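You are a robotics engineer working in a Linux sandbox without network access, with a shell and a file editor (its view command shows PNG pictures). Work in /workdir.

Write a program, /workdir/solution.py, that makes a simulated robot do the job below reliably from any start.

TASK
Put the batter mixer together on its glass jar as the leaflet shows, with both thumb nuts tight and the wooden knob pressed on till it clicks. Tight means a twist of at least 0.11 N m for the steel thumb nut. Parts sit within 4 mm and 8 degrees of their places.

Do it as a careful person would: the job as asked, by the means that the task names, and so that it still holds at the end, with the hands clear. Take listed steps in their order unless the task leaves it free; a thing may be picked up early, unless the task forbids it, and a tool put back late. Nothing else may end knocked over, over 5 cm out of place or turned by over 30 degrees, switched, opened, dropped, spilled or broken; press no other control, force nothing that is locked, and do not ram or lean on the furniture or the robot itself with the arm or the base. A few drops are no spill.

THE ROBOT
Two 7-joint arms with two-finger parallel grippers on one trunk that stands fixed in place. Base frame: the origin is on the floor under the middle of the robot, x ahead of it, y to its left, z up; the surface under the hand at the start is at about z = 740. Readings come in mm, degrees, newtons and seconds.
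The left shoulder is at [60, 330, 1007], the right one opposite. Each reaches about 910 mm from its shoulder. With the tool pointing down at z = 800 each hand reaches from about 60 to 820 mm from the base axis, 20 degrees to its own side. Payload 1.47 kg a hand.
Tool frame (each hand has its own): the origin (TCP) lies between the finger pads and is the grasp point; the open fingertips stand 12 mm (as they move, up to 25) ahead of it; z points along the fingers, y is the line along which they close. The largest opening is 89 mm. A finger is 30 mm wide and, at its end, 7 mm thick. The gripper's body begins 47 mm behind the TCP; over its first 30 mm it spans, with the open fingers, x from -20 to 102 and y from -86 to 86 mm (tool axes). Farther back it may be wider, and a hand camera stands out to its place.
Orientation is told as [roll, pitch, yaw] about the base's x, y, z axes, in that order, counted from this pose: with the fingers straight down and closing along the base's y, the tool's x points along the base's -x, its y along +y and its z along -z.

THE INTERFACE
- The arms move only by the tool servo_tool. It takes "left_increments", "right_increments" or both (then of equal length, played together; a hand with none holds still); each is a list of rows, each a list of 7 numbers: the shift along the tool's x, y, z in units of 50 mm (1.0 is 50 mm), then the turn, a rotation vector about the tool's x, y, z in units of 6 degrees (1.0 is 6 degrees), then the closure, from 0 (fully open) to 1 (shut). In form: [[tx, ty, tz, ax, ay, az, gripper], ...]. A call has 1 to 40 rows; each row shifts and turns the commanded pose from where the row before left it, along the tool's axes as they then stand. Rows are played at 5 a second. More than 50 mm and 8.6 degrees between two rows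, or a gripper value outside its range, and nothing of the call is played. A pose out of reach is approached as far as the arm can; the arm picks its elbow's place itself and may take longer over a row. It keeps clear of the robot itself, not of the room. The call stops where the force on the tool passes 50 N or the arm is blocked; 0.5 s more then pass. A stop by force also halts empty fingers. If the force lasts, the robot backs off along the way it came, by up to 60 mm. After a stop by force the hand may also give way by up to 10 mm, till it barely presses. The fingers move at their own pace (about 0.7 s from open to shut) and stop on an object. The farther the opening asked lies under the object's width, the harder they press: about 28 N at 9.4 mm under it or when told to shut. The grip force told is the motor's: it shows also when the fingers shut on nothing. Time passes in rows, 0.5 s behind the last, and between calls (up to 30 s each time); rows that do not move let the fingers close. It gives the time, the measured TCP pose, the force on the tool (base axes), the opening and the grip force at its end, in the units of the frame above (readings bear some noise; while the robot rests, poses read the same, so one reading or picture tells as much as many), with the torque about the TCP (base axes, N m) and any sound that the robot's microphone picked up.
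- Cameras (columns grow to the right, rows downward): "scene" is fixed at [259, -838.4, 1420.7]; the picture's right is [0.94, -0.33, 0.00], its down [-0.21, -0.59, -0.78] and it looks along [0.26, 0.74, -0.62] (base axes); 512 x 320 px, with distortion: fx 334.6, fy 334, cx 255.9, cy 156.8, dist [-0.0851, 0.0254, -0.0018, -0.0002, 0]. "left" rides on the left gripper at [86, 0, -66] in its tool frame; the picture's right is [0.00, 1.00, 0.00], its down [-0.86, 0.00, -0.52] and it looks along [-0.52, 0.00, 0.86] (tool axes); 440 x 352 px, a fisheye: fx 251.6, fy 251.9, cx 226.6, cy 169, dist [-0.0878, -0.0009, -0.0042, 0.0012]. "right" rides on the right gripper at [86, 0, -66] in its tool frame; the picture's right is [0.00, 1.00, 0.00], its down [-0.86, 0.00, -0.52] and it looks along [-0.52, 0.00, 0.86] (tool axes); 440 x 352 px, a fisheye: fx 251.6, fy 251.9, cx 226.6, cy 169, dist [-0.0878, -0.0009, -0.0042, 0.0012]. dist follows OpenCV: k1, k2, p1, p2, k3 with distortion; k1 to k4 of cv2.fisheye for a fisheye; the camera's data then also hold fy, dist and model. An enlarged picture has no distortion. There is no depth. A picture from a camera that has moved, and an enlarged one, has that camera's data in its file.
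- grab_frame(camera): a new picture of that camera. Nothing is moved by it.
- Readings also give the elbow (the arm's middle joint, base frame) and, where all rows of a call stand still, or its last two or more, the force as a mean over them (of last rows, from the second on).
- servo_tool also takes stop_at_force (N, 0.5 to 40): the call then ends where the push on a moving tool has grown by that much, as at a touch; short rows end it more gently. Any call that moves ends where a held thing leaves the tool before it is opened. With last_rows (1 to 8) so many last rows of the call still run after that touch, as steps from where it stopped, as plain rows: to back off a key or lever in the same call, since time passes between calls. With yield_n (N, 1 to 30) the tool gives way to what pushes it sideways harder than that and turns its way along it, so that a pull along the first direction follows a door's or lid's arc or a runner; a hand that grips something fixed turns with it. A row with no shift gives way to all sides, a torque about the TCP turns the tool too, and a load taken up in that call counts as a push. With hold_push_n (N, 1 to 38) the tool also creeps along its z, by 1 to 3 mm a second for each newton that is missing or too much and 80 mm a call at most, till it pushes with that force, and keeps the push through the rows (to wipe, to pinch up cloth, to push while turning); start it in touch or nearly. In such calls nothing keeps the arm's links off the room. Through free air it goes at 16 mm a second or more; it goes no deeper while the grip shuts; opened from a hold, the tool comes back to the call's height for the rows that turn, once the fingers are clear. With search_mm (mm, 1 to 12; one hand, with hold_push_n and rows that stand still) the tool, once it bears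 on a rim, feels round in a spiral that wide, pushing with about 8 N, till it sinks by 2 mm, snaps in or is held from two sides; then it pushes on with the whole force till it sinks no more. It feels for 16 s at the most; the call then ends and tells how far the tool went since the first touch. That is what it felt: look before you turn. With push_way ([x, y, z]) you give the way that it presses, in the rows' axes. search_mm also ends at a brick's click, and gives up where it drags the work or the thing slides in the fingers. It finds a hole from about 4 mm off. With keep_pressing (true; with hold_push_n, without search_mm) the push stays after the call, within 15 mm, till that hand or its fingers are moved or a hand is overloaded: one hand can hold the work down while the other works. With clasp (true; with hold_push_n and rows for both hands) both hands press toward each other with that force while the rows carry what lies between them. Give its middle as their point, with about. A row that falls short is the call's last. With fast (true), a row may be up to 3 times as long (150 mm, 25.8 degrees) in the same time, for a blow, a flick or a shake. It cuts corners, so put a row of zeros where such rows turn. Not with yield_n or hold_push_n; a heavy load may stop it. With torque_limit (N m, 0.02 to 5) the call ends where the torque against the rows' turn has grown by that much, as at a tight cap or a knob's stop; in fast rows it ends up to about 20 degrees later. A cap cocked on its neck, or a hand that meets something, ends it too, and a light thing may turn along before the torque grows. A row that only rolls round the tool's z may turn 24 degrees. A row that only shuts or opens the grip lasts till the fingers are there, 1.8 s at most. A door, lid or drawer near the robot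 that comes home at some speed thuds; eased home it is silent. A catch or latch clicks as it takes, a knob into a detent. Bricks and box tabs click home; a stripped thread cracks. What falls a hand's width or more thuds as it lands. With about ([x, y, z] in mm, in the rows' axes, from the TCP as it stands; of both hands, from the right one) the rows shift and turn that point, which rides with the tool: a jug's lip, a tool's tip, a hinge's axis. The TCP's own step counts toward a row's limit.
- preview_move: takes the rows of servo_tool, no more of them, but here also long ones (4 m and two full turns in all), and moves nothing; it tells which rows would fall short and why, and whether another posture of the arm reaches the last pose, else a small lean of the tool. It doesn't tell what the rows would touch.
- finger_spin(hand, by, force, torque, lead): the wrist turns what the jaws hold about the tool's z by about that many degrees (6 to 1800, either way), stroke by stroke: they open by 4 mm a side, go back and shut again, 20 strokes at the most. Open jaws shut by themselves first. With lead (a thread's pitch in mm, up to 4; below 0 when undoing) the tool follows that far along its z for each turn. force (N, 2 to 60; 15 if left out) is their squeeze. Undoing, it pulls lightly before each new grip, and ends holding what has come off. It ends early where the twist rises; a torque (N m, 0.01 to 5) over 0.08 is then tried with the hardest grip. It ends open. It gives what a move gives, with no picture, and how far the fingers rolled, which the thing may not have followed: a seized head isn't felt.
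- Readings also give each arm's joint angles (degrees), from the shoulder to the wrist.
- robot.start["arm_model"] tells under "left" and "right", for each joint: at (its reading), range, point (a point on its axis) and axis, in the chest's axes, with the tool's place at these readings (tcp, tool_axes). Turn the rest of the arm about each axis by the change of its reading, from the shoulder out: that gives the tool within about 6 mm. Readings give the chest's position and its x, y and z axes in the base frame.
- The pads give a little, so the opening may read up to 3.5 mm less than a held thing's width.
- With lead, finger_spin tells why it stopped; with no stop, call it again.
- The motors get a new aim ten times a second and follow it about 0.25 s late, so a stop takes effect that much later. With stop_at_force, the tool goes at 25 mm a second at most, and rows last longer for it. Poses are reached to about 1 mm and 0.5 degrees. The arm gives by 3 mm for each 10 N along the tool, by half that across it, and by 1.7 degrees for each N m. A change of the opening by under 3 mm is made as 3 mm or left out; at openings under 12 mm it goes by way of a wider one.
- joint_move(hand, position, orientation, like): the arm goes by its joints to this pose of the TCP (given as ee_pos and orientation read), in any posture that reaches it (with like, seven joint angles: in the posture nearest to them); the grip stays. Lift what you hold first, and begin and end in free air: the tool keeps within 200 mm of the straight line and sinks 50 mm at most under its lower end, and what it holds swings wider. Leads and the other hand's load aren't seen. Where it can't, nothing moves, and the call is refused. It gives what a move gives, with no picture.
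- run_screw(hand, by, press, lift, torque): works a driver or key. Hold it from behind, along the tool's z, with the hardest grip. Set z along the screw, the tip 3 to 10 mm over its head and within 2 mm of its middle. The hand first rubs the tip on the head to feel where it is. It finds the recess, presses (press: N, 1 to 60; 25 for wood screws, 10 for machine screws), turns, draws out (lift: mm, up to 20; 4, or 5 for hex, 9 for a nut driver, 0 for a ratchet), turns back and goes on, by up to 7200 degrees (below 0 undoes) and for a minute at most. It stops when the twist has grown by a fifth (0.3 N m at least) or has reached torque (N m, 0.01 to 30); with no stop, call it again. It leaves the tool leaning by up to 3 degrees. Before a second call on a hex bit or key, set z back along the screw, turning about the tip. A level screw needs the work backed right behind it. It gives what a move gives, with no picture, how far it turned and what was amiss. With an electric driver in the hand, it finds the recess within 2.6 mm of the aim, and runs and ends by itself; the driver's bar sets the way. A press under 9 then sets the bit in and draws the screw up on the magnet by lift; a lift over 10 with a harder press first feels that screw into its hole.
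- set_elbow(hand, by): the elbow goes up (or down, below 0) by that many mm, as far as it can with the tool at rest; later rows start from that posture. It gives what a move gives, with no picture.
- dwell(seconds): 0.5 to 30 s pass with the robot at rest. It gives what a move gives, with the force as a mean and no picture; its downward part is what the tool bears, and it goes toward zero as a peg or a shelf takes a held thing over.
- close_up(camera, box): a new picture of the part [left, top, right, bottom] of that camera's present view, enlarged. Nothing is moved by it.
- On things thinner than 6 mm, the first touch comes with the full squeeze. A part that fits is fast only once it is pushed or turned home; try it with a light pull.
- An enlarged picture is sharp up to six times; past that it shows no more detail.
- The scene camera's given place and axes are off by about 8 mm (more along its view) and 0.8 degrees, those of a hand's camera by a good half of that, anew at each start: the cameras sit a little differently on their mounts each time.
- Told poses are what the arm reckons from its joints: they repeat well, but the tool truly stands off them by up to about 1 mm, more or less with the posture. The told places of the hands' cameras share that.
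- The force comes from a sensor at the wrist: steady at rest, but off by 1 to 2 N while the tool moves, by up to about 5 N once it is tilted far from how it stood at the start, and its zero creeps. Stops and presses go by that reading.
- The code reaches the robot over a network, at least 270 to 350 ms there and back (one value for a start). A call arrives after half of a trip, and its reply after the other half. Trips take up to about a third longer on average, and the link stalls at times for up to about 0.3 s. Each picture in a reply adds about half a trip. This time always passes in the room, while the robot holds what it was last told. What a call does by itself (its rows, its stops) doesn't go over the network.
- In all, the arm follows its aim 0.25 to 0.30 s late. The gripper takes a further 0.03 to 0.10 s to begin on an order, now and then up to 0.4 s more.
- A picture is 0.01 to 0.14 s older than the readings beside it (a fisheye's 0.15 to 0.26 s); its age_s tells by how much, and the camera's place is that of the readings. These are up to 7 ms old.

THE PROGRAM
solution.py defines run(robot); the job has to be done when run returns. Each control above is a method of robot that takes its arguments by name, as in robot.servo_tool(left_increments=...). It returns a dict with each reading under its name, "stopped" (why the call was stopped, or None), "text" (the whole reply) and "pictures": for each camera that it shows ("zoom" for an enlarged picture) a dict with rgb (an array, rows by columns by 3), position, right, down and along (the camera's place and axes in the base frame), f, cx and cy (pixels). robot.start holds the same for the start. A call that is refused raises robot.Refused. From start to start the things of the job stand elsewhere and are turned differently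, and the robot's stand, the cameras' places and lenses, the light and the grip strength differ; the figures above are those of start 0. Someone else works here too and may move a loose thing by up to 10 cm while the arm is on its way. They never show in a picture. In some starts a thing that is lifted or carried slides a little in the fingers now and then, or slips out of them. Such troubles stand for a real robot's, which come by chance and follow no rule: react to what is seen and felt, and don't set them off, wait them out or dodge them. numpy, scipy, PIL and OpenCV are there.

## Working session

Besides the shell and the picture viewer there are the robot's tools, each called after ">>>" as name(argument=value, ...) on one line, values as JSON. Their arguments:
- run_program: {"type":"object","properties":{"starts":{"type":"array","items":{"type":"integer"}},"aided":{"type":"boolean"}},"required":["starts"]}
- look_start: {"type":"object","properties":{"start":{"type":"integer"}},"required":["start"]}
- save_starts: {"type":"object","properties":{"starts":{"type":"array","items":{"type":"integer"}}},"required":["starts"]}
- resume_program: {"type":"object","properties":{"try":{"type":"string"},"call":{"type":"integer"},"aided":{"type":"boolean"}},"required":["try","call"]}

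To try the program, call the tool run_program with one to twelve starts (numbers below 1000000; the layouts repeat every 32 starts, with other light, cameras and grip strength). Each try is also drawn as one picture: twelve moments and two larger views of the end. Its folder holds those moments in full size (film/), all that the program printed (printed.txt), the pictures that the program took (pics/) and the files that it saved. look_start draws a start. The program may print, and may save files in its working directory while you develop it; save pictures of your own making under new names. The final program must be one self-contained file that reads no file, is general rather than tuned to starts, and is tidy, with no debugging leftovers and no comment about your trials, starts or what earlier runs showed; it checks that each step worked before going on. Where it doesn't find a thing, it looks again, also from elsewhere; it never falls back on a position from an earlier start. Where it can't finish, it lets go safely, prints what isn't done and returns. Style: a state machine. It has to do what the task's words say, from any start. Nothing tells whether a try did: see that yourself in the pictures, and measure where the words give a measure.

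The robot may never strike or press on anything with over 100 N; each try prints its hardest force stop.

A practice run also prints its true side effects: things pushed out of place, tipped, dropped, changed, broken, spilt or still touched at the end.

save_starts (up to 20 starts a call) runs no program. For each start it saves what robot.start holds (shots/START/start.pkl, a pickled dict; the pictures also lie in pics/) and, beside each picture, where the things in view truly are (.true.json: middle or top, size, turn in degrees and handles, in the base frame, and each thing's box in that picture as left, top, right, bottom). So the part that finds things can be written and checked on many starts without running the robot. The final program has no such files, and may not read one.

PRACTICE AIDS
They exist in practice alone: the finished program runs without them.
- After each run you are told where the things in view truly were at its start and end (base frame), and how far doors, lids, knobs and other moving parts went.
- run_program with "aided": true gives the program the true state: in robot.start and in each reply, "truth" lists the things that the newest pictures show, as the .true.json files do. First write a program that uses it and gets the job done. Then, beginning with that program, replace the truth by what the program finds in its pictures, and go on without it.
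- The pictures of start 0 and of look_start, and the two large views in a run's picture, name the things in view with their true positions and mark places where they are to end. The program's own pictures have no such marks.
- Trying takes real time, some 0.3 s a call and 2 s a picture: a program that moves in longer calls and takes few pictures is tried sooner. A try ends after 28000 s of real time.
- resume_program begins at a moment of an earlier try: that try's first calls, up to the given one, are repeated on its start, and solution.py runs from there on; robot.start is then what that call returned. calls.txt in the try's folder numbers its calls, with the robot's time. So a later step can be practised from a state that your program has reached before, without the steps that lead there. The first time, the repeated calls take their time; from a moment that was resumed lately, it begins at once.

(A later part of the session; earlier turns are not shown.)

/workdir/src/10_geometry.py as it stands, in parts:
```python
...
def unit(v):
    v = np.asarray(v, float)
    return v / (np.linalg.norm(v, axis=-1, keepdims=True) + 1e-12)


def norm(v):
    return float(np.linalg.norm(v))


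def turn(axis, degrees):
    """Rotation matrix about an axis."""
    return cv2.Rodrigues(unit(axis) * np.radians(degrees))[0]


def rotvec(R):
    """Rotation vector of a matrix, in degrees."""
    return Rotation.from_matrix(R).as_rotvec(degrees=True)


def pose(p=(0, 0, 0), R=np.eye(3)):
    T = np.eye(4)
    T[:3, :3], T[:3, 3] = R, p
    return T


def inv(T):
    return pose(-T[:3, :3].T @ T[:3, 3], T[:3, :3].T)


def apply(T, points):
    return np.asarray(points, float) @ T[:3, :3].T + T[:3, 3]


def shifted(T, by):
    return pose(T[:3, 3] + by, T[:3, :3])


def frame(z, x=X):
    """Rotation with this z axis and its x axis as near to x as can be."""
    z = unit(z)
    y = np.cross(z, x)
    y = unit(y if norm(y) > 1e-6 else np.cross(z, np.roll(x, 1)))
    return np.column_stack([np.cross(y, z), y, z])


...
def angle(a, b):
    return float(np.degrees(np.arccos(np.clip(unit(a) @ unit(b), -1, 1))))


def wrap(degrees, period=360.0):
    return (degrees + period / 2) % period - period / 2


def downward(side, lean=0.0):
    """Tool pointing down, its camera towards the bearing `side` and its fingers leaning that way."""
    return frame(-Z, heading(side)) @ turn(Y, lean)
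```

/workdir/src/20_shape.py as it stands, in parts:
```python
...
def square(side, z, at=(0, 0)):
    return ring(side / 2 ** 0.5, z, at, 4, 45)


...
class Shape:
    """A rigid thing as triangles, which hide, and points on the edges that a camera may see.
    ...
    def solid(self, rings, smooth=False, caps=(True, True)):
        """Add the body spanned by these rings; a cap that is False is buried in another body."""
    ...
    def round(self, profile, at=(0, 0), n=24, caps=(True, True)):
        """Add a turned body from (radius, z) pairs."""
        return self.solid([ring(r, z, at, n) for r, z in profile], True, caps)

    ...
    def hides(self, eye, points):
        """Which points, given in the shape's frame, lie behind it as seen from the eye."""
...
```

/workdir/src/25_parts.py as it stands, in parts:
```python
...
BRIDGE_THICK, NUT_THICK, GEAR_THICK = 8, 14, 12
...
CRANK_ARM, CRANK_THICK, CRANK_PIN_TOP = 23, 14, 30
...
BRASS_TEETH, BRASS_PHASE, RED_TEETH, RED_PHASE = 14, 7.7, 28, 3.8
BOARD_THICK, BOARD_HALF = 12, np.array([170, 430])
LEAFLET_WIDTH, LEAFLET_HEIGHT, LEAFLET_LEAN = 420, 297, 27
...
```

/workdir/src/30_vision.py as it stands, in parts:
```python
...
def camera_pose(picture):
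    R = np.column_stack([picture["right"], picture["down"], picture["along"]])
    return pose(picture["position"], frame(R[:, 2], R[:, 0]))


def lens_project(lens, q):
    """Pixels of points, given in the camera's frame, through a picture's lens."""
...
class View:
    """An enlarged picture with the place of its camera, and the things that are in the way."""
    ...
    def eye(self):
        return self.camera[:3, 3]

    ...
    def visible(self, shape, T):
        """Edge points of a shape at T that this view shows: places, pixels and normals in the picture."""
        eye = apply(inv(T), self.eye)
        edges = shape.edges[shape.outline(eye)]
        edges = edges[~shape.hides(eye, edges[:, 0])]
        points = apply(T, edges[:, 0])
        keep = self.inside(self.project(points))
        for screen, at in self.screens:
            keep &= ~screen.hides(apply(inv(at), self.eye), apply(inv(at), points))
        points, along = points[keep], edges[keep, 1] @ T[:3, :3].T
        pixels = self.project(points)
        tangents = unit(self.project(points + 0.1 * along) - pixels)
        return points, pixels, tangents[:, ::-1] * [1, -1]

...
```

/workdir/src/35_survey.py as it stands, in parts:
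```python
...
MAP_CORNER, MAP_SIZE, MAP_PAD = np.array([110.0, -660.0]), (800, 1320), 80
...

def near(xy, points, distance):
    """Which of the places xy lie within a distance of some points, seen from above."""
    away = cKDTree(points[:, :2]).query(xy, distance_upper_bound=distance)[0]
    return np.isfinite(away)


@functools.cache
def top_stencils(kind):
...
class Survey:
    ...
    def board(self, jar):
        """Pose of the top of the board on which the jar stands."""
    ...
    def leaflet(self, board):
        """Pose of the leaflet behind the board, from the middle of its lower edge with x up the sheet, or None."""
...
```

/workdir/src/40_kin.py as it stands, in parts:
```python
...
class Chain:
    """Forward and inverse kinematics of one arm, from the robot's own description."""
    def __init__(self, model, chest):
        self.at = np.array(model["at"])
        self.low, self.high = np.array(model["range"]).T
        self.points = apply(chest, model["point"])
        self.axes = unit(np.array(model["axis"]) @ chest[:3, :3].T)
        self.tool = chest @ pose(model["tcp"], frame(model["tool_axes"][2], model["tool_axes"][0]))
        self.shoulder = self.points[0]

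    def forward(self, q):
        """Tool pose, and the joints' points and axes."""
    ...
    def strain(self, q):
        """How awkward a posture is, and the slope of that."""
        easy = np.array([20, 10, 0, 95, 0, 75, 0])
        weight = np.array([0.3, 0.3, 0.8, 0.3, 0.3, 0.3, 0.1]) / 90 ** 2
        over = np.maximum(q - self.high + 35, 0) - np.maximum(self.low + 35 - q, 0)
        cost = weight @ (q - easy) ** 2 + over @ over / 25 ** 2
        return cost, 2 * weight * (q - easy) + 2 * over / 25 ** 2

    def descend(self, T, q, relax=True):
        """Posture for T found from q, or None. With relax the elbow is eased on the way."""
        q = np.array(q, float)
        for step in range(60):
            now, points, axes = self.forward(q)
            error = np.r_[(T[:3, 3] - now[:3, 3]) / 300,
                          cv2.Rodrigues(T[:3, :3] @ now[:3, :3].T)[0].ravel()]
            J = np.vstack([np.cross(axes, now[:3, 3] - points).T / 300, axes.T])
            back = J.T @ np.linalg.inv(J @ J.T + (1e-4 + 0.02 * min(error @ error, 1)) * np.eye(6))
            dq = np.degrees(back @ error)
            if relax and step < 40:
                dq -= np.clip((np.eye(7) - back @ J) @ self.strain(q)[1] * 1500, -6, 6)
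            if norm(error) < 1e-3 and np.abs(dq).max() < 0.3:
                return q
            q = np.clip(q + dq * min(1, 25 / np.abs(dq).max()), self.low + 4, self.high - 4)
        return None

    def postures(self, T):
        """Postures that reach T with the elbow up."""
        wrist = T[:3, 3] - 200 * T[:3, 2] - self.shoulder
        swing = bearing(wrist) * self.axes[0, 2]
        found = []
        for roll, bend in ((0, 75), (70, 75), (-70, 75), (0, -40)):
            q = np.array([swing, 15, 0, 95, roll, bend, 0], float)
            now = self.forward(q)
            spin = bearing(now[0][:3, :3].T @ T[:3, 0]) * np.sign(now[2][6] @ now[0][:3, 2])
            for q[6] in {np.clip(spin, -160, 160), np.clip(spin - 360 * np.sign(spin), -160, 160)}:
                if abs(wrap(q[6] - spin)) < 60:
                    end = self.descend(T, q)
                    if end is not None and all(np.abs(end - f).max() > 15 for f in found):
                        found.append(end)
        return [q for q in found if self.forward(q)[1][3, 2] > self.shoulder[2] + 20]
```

View /workdir/dev/m.png

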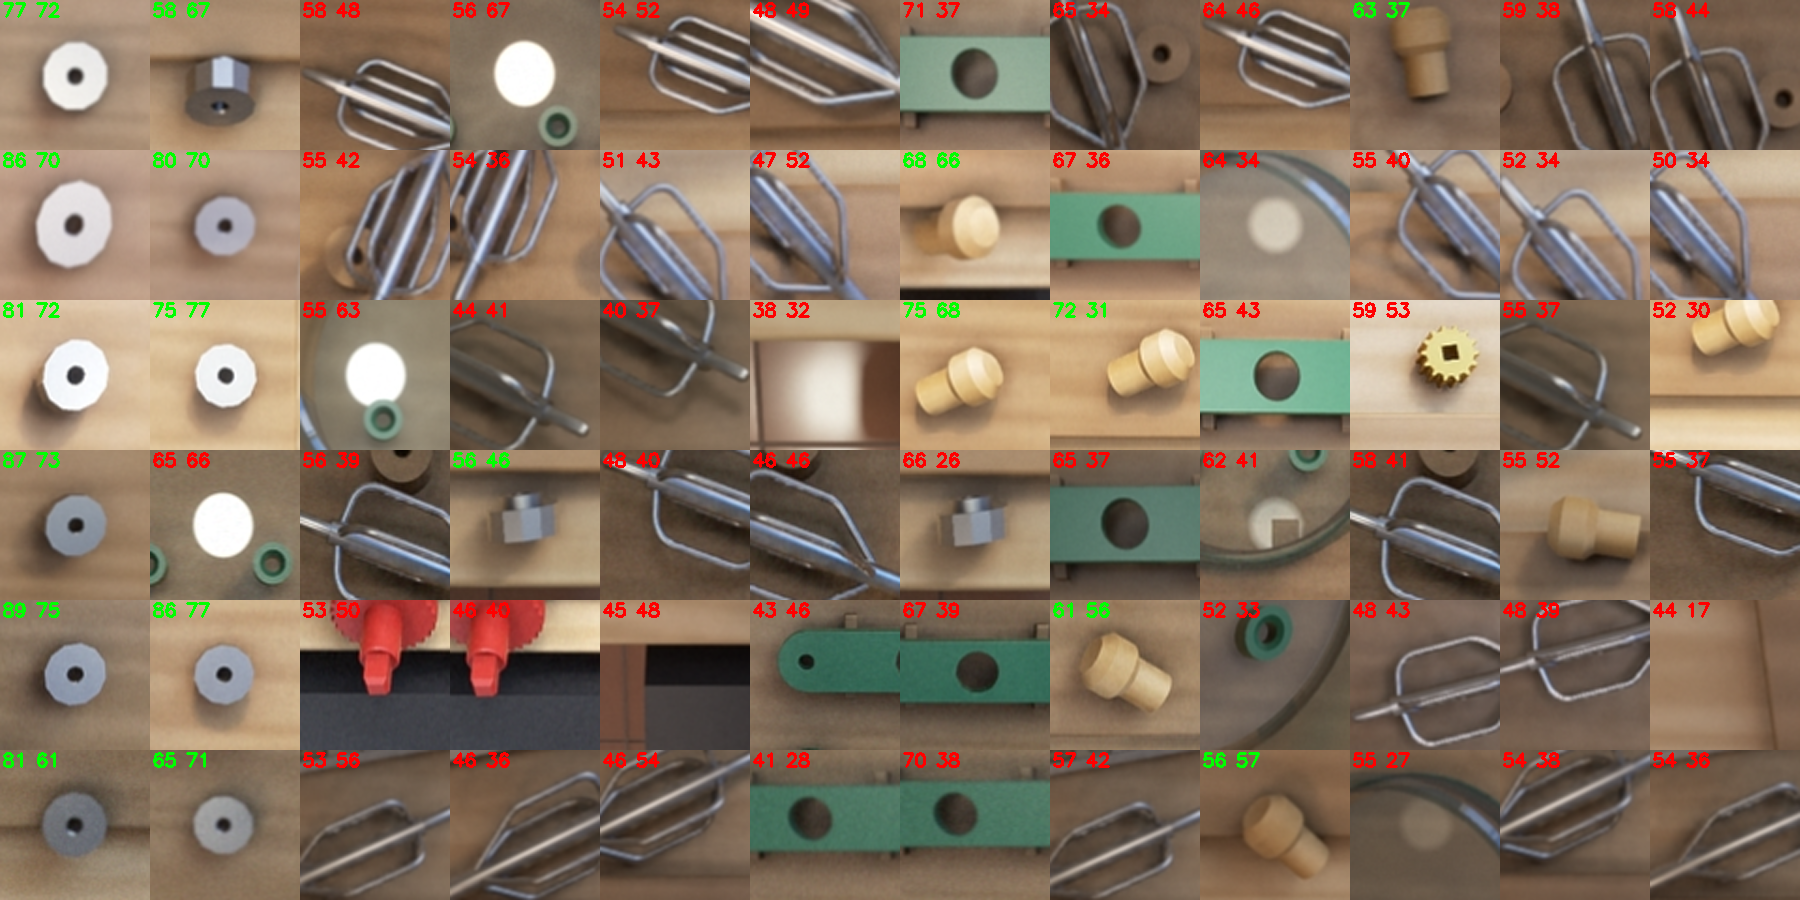

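```bash
cd /workdir && python3 - <<'EOF'
p='/workdir/src/35_survey.py';s=open(p).read()
i=s.index('def near(');j=s.index('@functools.cache')
s=s[:i]+'''def footprint(points, margin):
    """The map's cells that lie under some points, or within a margin of them."""
    hull = cv2.convexHull(np.round(points[:, :2] - MAP_CORNER).astype(np.int32)[:, ::-1].copy())
    cells = cv2.fillConvexPoly(np.zeros(MAP_SIZE, np.uint8), hull, 1)
    return cv2.polylines(cells, [hull], True, 1, 2 * margin) > 0


'''+s[j:]
open(p,'w').write(s)
p='/workdir/src/30_vision.py';s=open(p).read()
s=s.replace('''            keep &= ~screen.hides(apply(inv(at), self.eye), apply(inv(at), points))
''','''            if screen is not shape or norm(at[:3, 3] - T[:3, 3]) > 20:
                keep &= ~screen.hides(apply(inv(at), self.eye), apply(inv(at), points))
''')
open(p,'w').write(s)
p='/workdir/src/10_geometry.py';s=open(p).read()
s=s.rstrip()+'''


def turn_between(A, B):
    """Degrees by which two poses are turned against each other."""
    return float(np.degrees(np.arccos(np.clip(((A[:3, :3] * B[:3, :3]).sum() - 1) / 2, -1, 1))))


def between(A, B, count):
    """Poses in equal steps along the straight way from A, ending with B."""
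    shift, spin = B[:3, 3] - A[:3, 3], rotvec(A[:3, :3].T @ B[:3, :3])
    return [pose(A[:3, 3] + share * shift, A[:3, :3] @ turn(spin, share * norm(spin)))
            for share in np.arange(1, count + 1) / count]


'''
open(p,'w').write(s)
p='/workdir/src/40_kin.py';s=open(p).read()
s=s.replace('''        self.shoulder = self.points[0]
''','''        self.shoulder = self.points[2]
        self.span = norm(self.points[3] - self.points[2]) + norm(self.points[4] - self.points[3])
        self.wrist = apply(inv(self.tool), self.points[5])
''').replace('''    def descend(''','''    def slack(self, T):
        """How much farther the arm could stretch at a pose of the tool."""
        x, y, z = apply(inv(T), self.shoulder)
        return self.span - np.hypot(np.hypot(x, y) - norm(self.wrist[:2]), z - self.wrist[2])

    def descend(''').replace("self.shoulder[2] + 20]","self.points[0, 2] + 20]")
open(p,'w').write(s.rstrip()+'\n\n\n')
EOF
cat > src/42_hand.py <<'EOF'
# ---------------------------------------------------------------- the hand's own shape

FULL_GAP, PAD_HALF = 88.8, 15


def tip_length(gap):
    """How far the fingertips stand ahead of the TCP."""
    return float(np.interp(gap, [0, 8, 22, 36, 53, 71, 89], [24.2, 25, 25, 24.4, 22.4, 18.3, 12.3]))


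class Hand:
    """One half of the hand as boxes in the tool frame, with the jaws at some gap."""

    def __init__(self, gap):
        h, t = gap / 2, tip_length(gap - 12)
        boxes = np.array([
            (-15, 15, h, h + 7, t - 7, t), (-15, 15, h, h + 14, t - 40, t - 7), (-15, 15, h, h + 22, t - 55, t - 38),
            (-16, 16, -1, min(h + 52, 88), -80, t - 52), (-24, 24, -1, 55, -77, -45), (-41, 41, -1, 55, -160, -74),
            (-59, -28, -1, 21, -120, -64), (66, 116, -1, 21, -104, -51), (30, 85, -1, 15, -125, -76),
            (-50, 50, -1, 50, -270, -160)], float)
        self.low, self.high = boxes[:, ::2], boxes[:, 1::2]
        grid = np.array(list(itertools.product(np.linspace(0, 1, 5), (0, 1), (0, 0.5, 1))))
        half = (self.low[:, None] + grid * (self.high - self.low)[:, None]).reshape(-1, 3)
        self.points = np.vstack([half, half * [1, -1, 1]])

    def distance(self, points):
        """Distance from the hand of each of some points in the tool frame."""
        folded = np.column_stack([points[:, 0], np.abs(points[:, 1]), points[:, 2]])[:, None]
        outside = np.maximum(np.maximum(self.low - folded, folded - self.high), 0)
        return np.sqrt((outside ** 2).sum(2).min(1))


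@functools.cache
def whole_hand(gap):
    return Hand(gap)


def hand(gap):
    return whole_hand(round(gap))


@functools.cache
def finger_shape():
    return Shape(50).solid([square(1, z) * [2 * PAD_HALF + 2, 18, 1] + [0, 9, 0] for z in (-70, 0.7)])


def finger_screens(tool, gap):
    return [(finger_shape(), tool @ pose(R=turn(Z, side)) @ pose([0, gap / 2 + 0.6, tip_length(gap)]))
            for side in (0, 180)]


EOF
cat > src/43_world.py <<'EOF'
# ---------------------------------------------------------------- what stands where

TABLE_HEIGHT, SURVEY_DOUBT = 740.0, 6.0


class Trouble(Exception):
    """A step did not work out as planned."""


class Thing:
    """A part at a pose, which may be off by `doubt` mm."""

    def __init__(self, kind, T, doubt=0.0):
        self.kind, self.T, self.doubt = kind, T, doubt

    @property
    def core(self):
        return apply(self.T, self.kind.core)

    @property
    def cloud(self):
        return apply(self.T, self.kind.cloud)


class World:
    def __init__(self):
        self.table, self.board, self.leaflet = TABLE_HEIGHT, None, None
        self.loose, self.built, self.arms = [], {}, []

    def inside_board(self, points):
        """How far inside the board's outline some points lie."""
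        local = (points[..., :2] - self.board[:2, 3]) @ self.board[:2, :2]
        return (BOARD_HALF - np.abs(local)).min(-1)

    def support(self, points, margin=0.0):
        """Height of the board or the table under some points."""
        if self.board is None:
            return self.table + BOARD_THICK
        return self.table + BOARD_THICK * (self.inside_board(points) > -margin)

    def headroom(self, points):
        """Height of some points over the board or the table."""
        return points[..., 2] - self.support(points, 3.0)

    def resting(self, kind, xy, R):
        """Pose of a part that rests with its core over xy."""
        T = pose([*xy, 0] - R @ kind.core, R)
        return shifted(T, Z * (self.support(np.array(xy)) - apply(T, kind.cloud)[:, 2].min()))

    @functools.cached_property
    def sheet(self):
        """Points all over the leaflet."""
        if self.leaflet is None:
            return np.zeros((0, 3))
        ups, alongs = np.linspace(0, LEAFLET_HEIGHT, 34), np.linspace(-0.5, 0.5, 48) * LEAFLET_WIDTH
        return apply(self.leaflet, [[up, along, 0] for up in ups for along in alongs])

    def things(self):
        return self.loose + list(self.built.values())

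    def top(self):
        """Height of the tallest thing, the leaflet aside."""
        return max([thing.cloud[:, 2].max() for thing in self.things()], default=self.table + 200)

    def free_spots(self, radius, count):
        """Places on the board with room for a part, well within reach of both arms."""
        grid = np.array(list(itertools.product(*[np.arange(-half, half, 10.0) for half in BOARD_HALF], [0])))
        spots = apply(self.board, grid)[:, :2]
        taken = np.vstack([self.sheet] + [thing.cloud for thing in self.things()])
        room = np.minimum(cKDTree(taken[:, :2]).query(spots)[0], self.inside_board(spots) + 20) - radius
        reach = np.array([np.linalg.norm(spots - arm.chain.shoulder[:2], axis=1) for arm in self.arms])
        cost = np.maximum(65 - room, 0) / 10 + np.maximum(reach.max(0) - 560, 0) / 25 + 99 * (room < 18)
        found = []
        for _ in range(count):
            found.append((cost.min(), spots[cost.argmin()]))
            cost[np.linalg.norm(spots - found[-1][1], axis=1) < 70] = 999
        return found


class Obstacles:
    """What one arm has to keep clear of just now."""

    def __init__(self, world, arm, without=None):
        self.world = world
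        groups = [(world.sheet, 8.0)] + [(thing.cloud, thing.doubt) for thing in world.things() if thing is not without]
        for other in world.arms:
            if arm is not None and other is not arm:
                groups.append((apply(other.tool, hand(other.gap).points), 5.0))
                groups.append((other.load(other.tool), 1.0))
        self.points = np.vstack([points for points, _ in groups])
        self.doubt = np.concatenate([np.full(len(points), doubt) for points, doubt in groups])
        self.tree = cKDTree(self.points)

    def from_hand(self, T, gap):
        """Least distance between the hand and the things; up to 30 mm."""
        local = apply(inv(T), self.points)
        near = (np.abs(local - [29, 0, -122]) < [120, 120, 180]).all(1)
        return float((hand(gap).distance(local[near]) - self.doubt[near]).min(initial=30))

    def under_hand(self, T, gap):
        return float(self.world.headroom(apply(T, hand(gap).points)).min())

    def from_points(self, points):
        """Least distance between some points and the things; up to 100 mm."""
        distance, index = self.tree.query(points, distance_upper_bound=100)
        near = np.isfinite(distance)
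        return float((distance[near] - self.doubt[index[near]]).min(initial=100))


EOF
cat > src/45_arm.py <<'EOF'
# ---------------------------------------------------------------- one arm

TOOL_AT_REST = np.diag([-1.0, 1.0, -1.0])
JOINT_MARGIN, LEAST_SLACK = 8, 8


class Link:
    """The robot and its latest readings."""

    def __init__(self, robot):
        self.robot, self.reply, self.picture = robot, dict(robot.start), None

    def call(self, control, **arguments):
        try:
            reply = getattr(self.robot, control)(**arguments)
        except self.robot.Refused as refusal:
            raise Trouble(f"{control} was refused: {refusal}") from refusal
        self.reply.update(reply)
        self.picture = reply["pictures"].get("zoom")
        return reply["stopped"]


class Arm:
    """Moves one hand clear of the things in the world, and looks with its camera."""

    def __init__(self, link, name, world, dice):
        start = link.reply
        self.link, self.name, self.world, self.dice = link, name, world, dice
        self.chain = Chain(start["arm_model"][name], pose(start["chest position"], np.array(start["chest axes"]).T))
        self.lens = start["pictures"][name]
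        self.mount, self.correction = inv(self.tool) @ camera_pose(self.lens), np.eye(4)
        self.home = pose([330, 1.45 * self.chain.shoulder[1], 1100], downward(0))
        self.aim, self.closure = self.tool, 0.0
        self.held, self.grip = None, None
        self.postures = {}

    def read(self, key):
        return np.array(self.link.reply[f"{self.name}_{key}"], float)

    @property
    def tool(self):
        R = Rotation.from_euler("xyz", self.read("orientation"), degrees=True).as_matrix()
        return pose(self.read("ee_pos"), R @ TOOL_AT_REST)

    @property
    def gap(self):
        return float(self.read("finger_gap"))

    def load(self, T):
        """Points of the held part, with the tool at T."""
        return np.zeros((0, 3)) if self.held is None else apply(T @ self.grip, self.held.kind.cloud[::3])

    # -- what can be reached

    def posture(self, T):
        """The easiest posture that reaches T, or None."""
        if self.chain.slack(T) < LEAST_SLACK:
            return None
        key = (*np.round(T[:3, 3] / 8), *np.round(T[:3, :3].ravel() * 12))
        if key not in self.postures:
            found = [q for q in self.chain.postures(T) if self.within_limits(q, JOINT_MARGIN + 6)]
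            self.postures[key] = min(found, key=lambda q: self.chain.strain(q)[0], default=None)
        return self.postures[key]

    def within_limits(self, q, margin):
        return (q > self.chain.low + margin).all() and (q < self.chain.high - margin).all()

    def forearm_room(self, obstacles, q):
        elbow, wrist, _, flange = self.chain.forward(q)[1][3:]
        points = np.vstack([np.linspace(elbow, wrist, 8), np.linspace(wrist, flange, 3)])
        return min(obstacles.from_points(points), self.world.headroom(points).min()) - 60

    def effort(self, obstacles, T):
        """How hard T is for the arm; infinite if it is out of reach."""
        q = self.posture(T)
        if q is None or self.forearm_room(obstacles, q) < 10:
            return np.inf
        return self.chain.strain(q)[0] + max(0, 45 - self.chain.slack(T)) / 15

    def room(self, obstacles, T):
        """Least distance of the hand at T, and of what it holds, from anything."""
        load = self.load(T)
        return min(obstacles.from_hand(T, self.gap), obstacles.under_hand(T, self.gap),
                   obstacles.from_points(load), self.world.headroom(load).min(initial=30))

    def follow(self, obstacles, A, q, B):
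        """Posture in which the straight way from A to B ends, or None if it is not free."""
        need = min(12, self.room(obstacles, A), self.room(obstacles, B)) - 1
        for T in between(A, B, int(max(norm(B[:3, 3] - A[:3, 3]) / 15, turn_between(A, B) / 6)) + 1):
            q = self.chain.descend(T, q, relax=False)
            if q is None or not self.within_limits(q, JOINT_MARGIN):
                return None
            if self.room(obstacles, T) < need or self.forearm_room(obstacles, q) < 5:
                return None
        return q

    def raised(self, T, extra):
        """T, lifted till the hand and its load are well over everything that stands on the table."""
        lowest = np.vstack([apply(T, hand(self.gap).points), self.load(T)])[:, 2].min()
        T = shifted(T, Z * max(0, self.world.top() + 55 + extra - lowest))
        for _ in range(6):
            if self.chain.slack(T) < 3 * LEAST_SLACK:
                T = shifted(T, 15 * unit((self.chain.shoulder - T[:3, 3]) * [1, 1, 0]))
        return T

    def route(self, T):
        """The legs of a free way to T, each a pose and, if it is gone by the joints, a posture."""
        obstacles, here, q = Obstacles(self.world, self), self.tool, self.read("joint angles")
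        best = self.posture(T)
        if best is None:
            raise Trouble(f"the {self.name} arm does not reach there")

        def easy(end):
            return end is not None and self.chain.strain(end)[0] < self.chain.strain(best)[0] + 0.5

        if easy(self.follow(obstacles, here, q, T)):
            return [(T, None)]
        for extra in (0, 60, 120):
            up, over = self.raised(here, extra), self.raised(T, extra)
            q_up = q if norm(up - here) < 3 else self.follow(obstacles, here, q, up)
            q_over = self.chain.descend(over, best)
            if q_up is None:
                up, q_up = here, q
            if q_over is None or self.follow(obstacles, over, q_over, T) is None:
                continue
            across = self.follow(obstacles, up, q_up, over)
            if across is not None and easy(self.follow(obstacles, over, across, T)):
                return [(up, None), (over, None), (T, None)]
            need = min(20, self.room(obstacles, up), self.room(obstacles, over)) - 1
            if all(self.room(obstacles, self.chain.forward(step)[0]) >= need for step in np.linspace(q_up, q_over, 30)):
                return [(up, None), (over, q_over), (T, None)]
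        raise Trouble(f"no free way for the {self.name} arm")

    # -- moves

    def go(self, T):
        """Take the hand to T through free air."""
        for leg, q in self.route(T):
            if q is not None:
                angles = Rotation.from_matrix(leg[:3, :3] @ TOOL_AT_REST).as_euler("xyz", degrees=True)
                self.finish_move(leg, self.link.call("joint_move", hand=self.name, position=leg[:3, 3].tolist(),
                                                     orientation=angles.tolist(), like=q.tolist()))
            elif norm(leg[:3, 3] - self.aim[:3, 3]) > 0.5 or turn_between(leg, self.aim) > 0.2:
                self.line(leg)
            if norm(self.tool[:3, 3] - leg[:3, 3]) > 4 or turn_between(self.tool, leg) > 2:
                self.aim = self.tool
                raise Trouble(f"the {self.name} hand did not get where it was sent")

    def line(self, T, step=25.0, rest=1, **options):
        """Move the commanded pose straight to T. Gives the reason if the move was stopped."""
        count = max(norm(T[:3, 3] - self.aim[:3, 3]) / step, turn_between(self.aim, T) / min(7, 1 + step / 2))
        poses = [self.aim] + between(self.aim, T, min(int(count) + 1, 40 - rest)) + [T] * rest
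        moves = [inv(A) @ B for A, B in zip(poses, poses[1:])]
        rows = [[*(move[:3, 3] / 50), *(rotvec(move[:3, :3]) / 6), self.closure] for move in moves]
        rows = np.round(rows, 7).tolist()
        return self.finish_move(T, self.link.call("servo_tool", **{f"{self.name}_increments": rows}, **options))

    def finish_move(self, T, stopped):
        self.aim = self.tool if stopped else T
        return stopped

    def settle(self, T):
        """Bring the hand, which is near T, right onto it. Gives the offset of the commanded pose."""
        for _ in range(3):
            if norm(T[:3, 3] - self.tool[:3, 3]) > 0.25 or turn_between(T, self.tool) > 0.15:
                self.line(T @ inv(self.tool) @ self.aim, step=4, rest=2)
        return self.aim @ inv(self.tool)

    def jaws(self, gap):
        self.closure = float(np.clip(1 - gap / FULL_GAP, 0, 1))
        self.link.call("servo_tool", **{f"{self.name}_increments": [[0.0] * 6 + [self.closure]]})

    # -- looking

    def look(self, point, radius):
        """Enlarged picture of the ball round a point."""
        local = apply(inv(self.tool @ self.mount @ self.correction), point)
        flat = local[:2] / local[2]
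        half = radius / local[2] * np.sqrt(1 + flat ** 2)
        rim = lens_project(self.lens, np.array([[*(flat + half * s), 1] for s in ((-1, 0), (0, -1), (1, 0), (0, 1))]))
        size = np.array(self.lens["rgb"].shape[1::-1])
        low, high = np.clip(rim.min(0), 0, size - 20), np.clip(rim.max(0), 20, size)
        self.link.call("close_up", camera=self.name, box=[*low.tolist(), *high.tolist()])
        screens = [(thing.kind.shape, thing.T) for thing in self.world.built.values()]
        for arm in self.world.arms:
            screens += finger_screens(arm.tool, arm.gap)
            if arm.held is not None:
                screens.append((arm.held.kind.shape, arm.tool @ arm.grip))
        return View(self.link.picture, self.name, self.correction, screens)

    def tour(self, point, radius, count, variety=0.0):
        """Go to so many places from which a thing shows from different sides, and yield at each."""
        obstacles, earlier = Obstacles(self.world, self), []
        sight = turn(Y, 0 if self.held is None else 22) @ self.mount[:3, 2]
        for i in range(count):
            distance = 150 + 1.3 * radius + 90 * variety * (i % 2)
            options = []
            for side, tilt in itertools.product(range(0, 360, 30), (-32, -20, 0, 20, 32)):
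                R = downward(side, angle(sight, Z) + tilt)
                way, T = R @ sight, pose(point - R @ (distance * sight + self.mount[:3, 3]), R)
                back = next((d for d in range(0, 161, 20) if self.room(obstacles, shifted(T, -d * way)) > 20), None)
                if back is None:
                    continue
                T = shifted(T, -back * way)
                clear = obstacles.from_points(point - np.outer(np.arange(radius + 30, distance, 10), way))
                cost = back / 50 + max(0, 25 - clear) / 6 + turn_between(self.tool, T) / 90 + abs(abs(tilt) - 20) / 40
                cost += max(0, 45 - min([angle(way, w) for w, _ in earlier], default=45)) / 6
                cost += variety * max(0, 70 - min([turn_between(T, S) for _, S in earlier], default=70)) / 10
                options.append((cost + 0.6 * self.dice.random(), way, T))
            options.sort(key=lambda option: option[0])
            reachable = ((cost + self.effort(obstacles, T), way, T) for cost, way, T in options)
            best = list(itertools.islice((option for option in reachable if option[0] < np.inf), 5))
            if not best:
                raise Trouble(f"the {self.name} camera gets no view")
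            _, way, T = min(best, key=lambda option: option[0])
            self.go(T)
            earlier.append((way, T))
            yield


EOF
cat > src/60_grasp.py <<'EOF'
# ---------------------------------------------------------------- grasps

SPARE, RELEASE_SPARE, APPROACH = 5.5, 3.5, 45


class Grasp:
    """The tool's pose T on a part that is `width` wide there. With `fits` the fingers end over its seat."""

    def __init__(self, T, width, cost, fits):
        self.T, self.width, self.cost, self.fits = T, width, cost, fits


class Hold:
    """A place where the jaws can take a part across its axis, between two heights.

    widths: the part's width for each bearing of the tool. floor: how low the fingers may reach.
    """

    def __init__(self, widths, low, high, floor, pitches, at=(0, 0), offsets=(-12, -6, 0, 6, 12)):
        middle, line = np.array([*at, (low + high) / 2]), np.linspace(-0.5, 0.5, 21) * (high - low)
        self.grasps, groups = [], []
        for group, (pitch, offset, side) in enumerate(itertools.product(pitches, offsets, widths)):
            R = downward(side, pitch)
            for bite in np.arange(-3, 19, 1.0):
                covered = (np.abs(line * R[2, 0] - offset) < PAD_HALF - 2) & (bite - line * R[2, 2] > 0.7)
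                overlap = covered.mean() * (high - low)
                if overlap > 4:
                    tip = middle + R @ [offset, 0, bite]
                    cost = 5 * max(0, 1 - overlap / min(high - low, 16)) + 0.12 * (18 - bite) + 0.06 * abs(offset)
                    self.grasps.append(Grasp(pose(tip - R[:, 2] * tip_length(widths[side]), R), widths[side], cost,
                                             tip[2] - PAD_HALF * abs(R[2, 0]) >= floor))
                    groups.append(group)
        self.groups = np.array(groups)
        self.costs = np.array([grasp.cost for grasp in self.grasps])
        self.fits = np.array([grasp.fits for grasp in self.grasps])
        self.poses = np.array([grasp.T for grasp in self.grasps])
        self.corners = np.array([apply(grasp.T, [[x, y * (grasp.width / 2 + out), tip_length(grasp.width)]
                                                 for x in (-PAD_HALF, PAD_HALF) for y in (-1, 1) for out in (0, SPARE + 7)])
                                 for grasp in self.grasps])

    def usable(self, T, world, fitting):
        """The deepest grasp of each group that comes from above and keeps the fingertips off the table."""
        up = T[2, :3] @ self.poses[:, :3, :3]
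        good = (up[:, 2] < -0.52) & (np.abs(up[:, 1]) < 0.42) & (self.fits | (not fitting))
        good &= world.headroom(apply(T, self.corners)).min(1) > 1.6
        order = np.flatnonzero(good)[np.argsort(self.costs[good])]
        return [self.grasps[i] for i in order[np.unique(self.groups[order], return_index=True)[1]]]


@functools.cache
def holds(name):
    """The holds of a kind of part; it is fitted by the first and picked up by the last."""
    def around(width, count, phase=0.0):
        return {phase + 360 * i / count: width for i in range(count)}

    steep, any_way = range(-30, 31, 15), range(-135, 136, 15)
    if name == "beater":
        cage = {side: 30.7 if side % 90 else 42.4 for side in range(0, 360, 45)}
        return [Hold(around(6.1, 4), 108, 122, 106.5, steep, offsets=(-6, 0, 6)),
                Hold(cage, 32, 58, 0, [*range(-120, -59, 15), *range(60, 121, 15)], offsets=(0,))]
    return [Hold(*{
        "plate": (around(10, 24), 8, 26, 8, steep),
        "brass gear": (around(24.8, BRASS_TEETH, BRASS_PHASE + 90 + 180 / BRASS_TEETH), 0, GEAR_THICK, 1.8, any_way),
        "red gear": (around(18, 24), 14, 36, 18, range(-90, 91, 15)),
        "bridge": (around(28, 2), 0, BRIDGE_THICK, 1.5, steep),
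        "thumb nut": (around(26.1, 12, 15), 4, NUT_THICK, 2, any_way),
        "crank": (around(22, 2), 0, CRANK_THICK, 1.8, range(-45, 46, 15), (-8, 0)),
        "knob": (around(25, 24), 21, 31, 4, any_way),
    }[name])]


def tilt_cost(T):
    return (angle(T[:3, 2], -Z) / 28) ** 2


def cramp_cost(room):
    return 0.5 * max(0, 7 - room) + 2 * max(0, 2 - room)


def plan_pick(world, arms, thing, hold, onward, fitting):
    """The best (cost, arm, grasp) for picking a part up, or None. onward(arm, grasp) is the cost of what follows."""
    obstacles, options, found = Obstacles(world, None, thing), [], []
    for grasp in hold.usable(thing.T, world, fitting):
        T, gap = thing.T @ grasp.T, grasp.width + 2 * SPARE
        if max(arm.chain.slack(T) for arm in arms) < LEAST_SLACK or obstacles.under_hand(T, gap) < 1.2:
            continue
        room = min(obstacles.from_hand(T @ pose([0, 0, -back]), gap) for back in (0, APPROACH / 2, APPROACH))
        if room > 0.3 and hand(gap).distance(apply(inv(grasp.T), thing.kind.cloud)).min() > 2:
            options.append((grasp.cost + tilt_cost(T) + 8 * T[2, 1] ** 2 + cramp_cost(room), grasp))
    for cost, grasp in sorted(options, key=lambda option: option[0]):
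        if len(found) >= 16 or found and cost > min(plan[0] for plan in found):
            break
        T = thing.T @ grasp.T
        for arm in arms:
            if arm.chain.slack(T) >= LEAST_SLACK:
                total = cost + onward(arm, grasp) + 0.5 * arm.dice.random()
                total += arm.effort(obstacles, T) if total < np.inf else 0
                if total < np.inf and arm.posture(T @ pose([0, 0, -APPROACH])) is not None:
                    found.append((total, arm, grasp))
    return min(found, key=lambda plan: plan[0], default=None)


def best_landing(arm, obstacles, options, width, rise):
    """The best (cost, pose) among some for the tool to set a part down at; (inf, None) if none will do."""
    gap, best, tried = max(width + 2 * RELEASE_SPARE, 15), (np.inf, None), 0
    options = [(cost + tilt_cost(T), T) for cost, T in options if T[2, 2] < -0.52 and arm.chain.slack(T) >= LEAST_SLACK]
    for cost, T in sorted(options, key=lambda option: option[0]):
        if cost > best[0] or tried >= 12:
            break
        room = min(obstacles.from_hand(S, gap) for S in (T, shifted(T, Z * rise / 2), T @ pose([0, 0, -20])))
        if room > 0.7 and arm.posture(shifted(T, Z * rise)) is not None:
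            tried += 1
            best = min(best, (cost + cramp_cost(room) + arm.effort(obstacles, T), T), key=lambda landing: landing[0])
    return best


def rest_options(world, spots, kind, grip, width):
    """(cost, pose) of the tool for laying a part down so that it is easier to take again."""
    upright = 180 - np.degrees(np.arctan2(grip[0, 2], grip[2, 2]))
    tilts = {"beater": {98: 0, 40: 12}, "knob": {0: 0, 80: 3}}.get(kind.name, {0: 0, 30: 3, 90: 12})
    options = []
    for (cost, spot), side, tilt, sign in itertools.product(spots, range(0, 360, 30), tilts, (-1, 1)):
        lean = wrap(upright + sign * tilt)
        if abs(lean) < 58 and (tilt or sign > 0):
            rest = world.resting(kind, spot, downward(side, lean) @ grip[:3, :3])
            T = rest @ inv(grip)
            drop = max(0, 1.5 - world.headroom(apply(T, hand(width + 2 * RELEASE_SPARE).points)).min())
            facing = angle(rest[:3, 2] * [1, 1, 0], -X) / 30 * (tilt >= 80 and kind.name != "beater")
            if drop < 10:
                options.append((cost + tilts[tilt] + 0.5 * drop + facing, shifted(T, Z * drop)))
    return options


EOF
```

```text
(no output)
```

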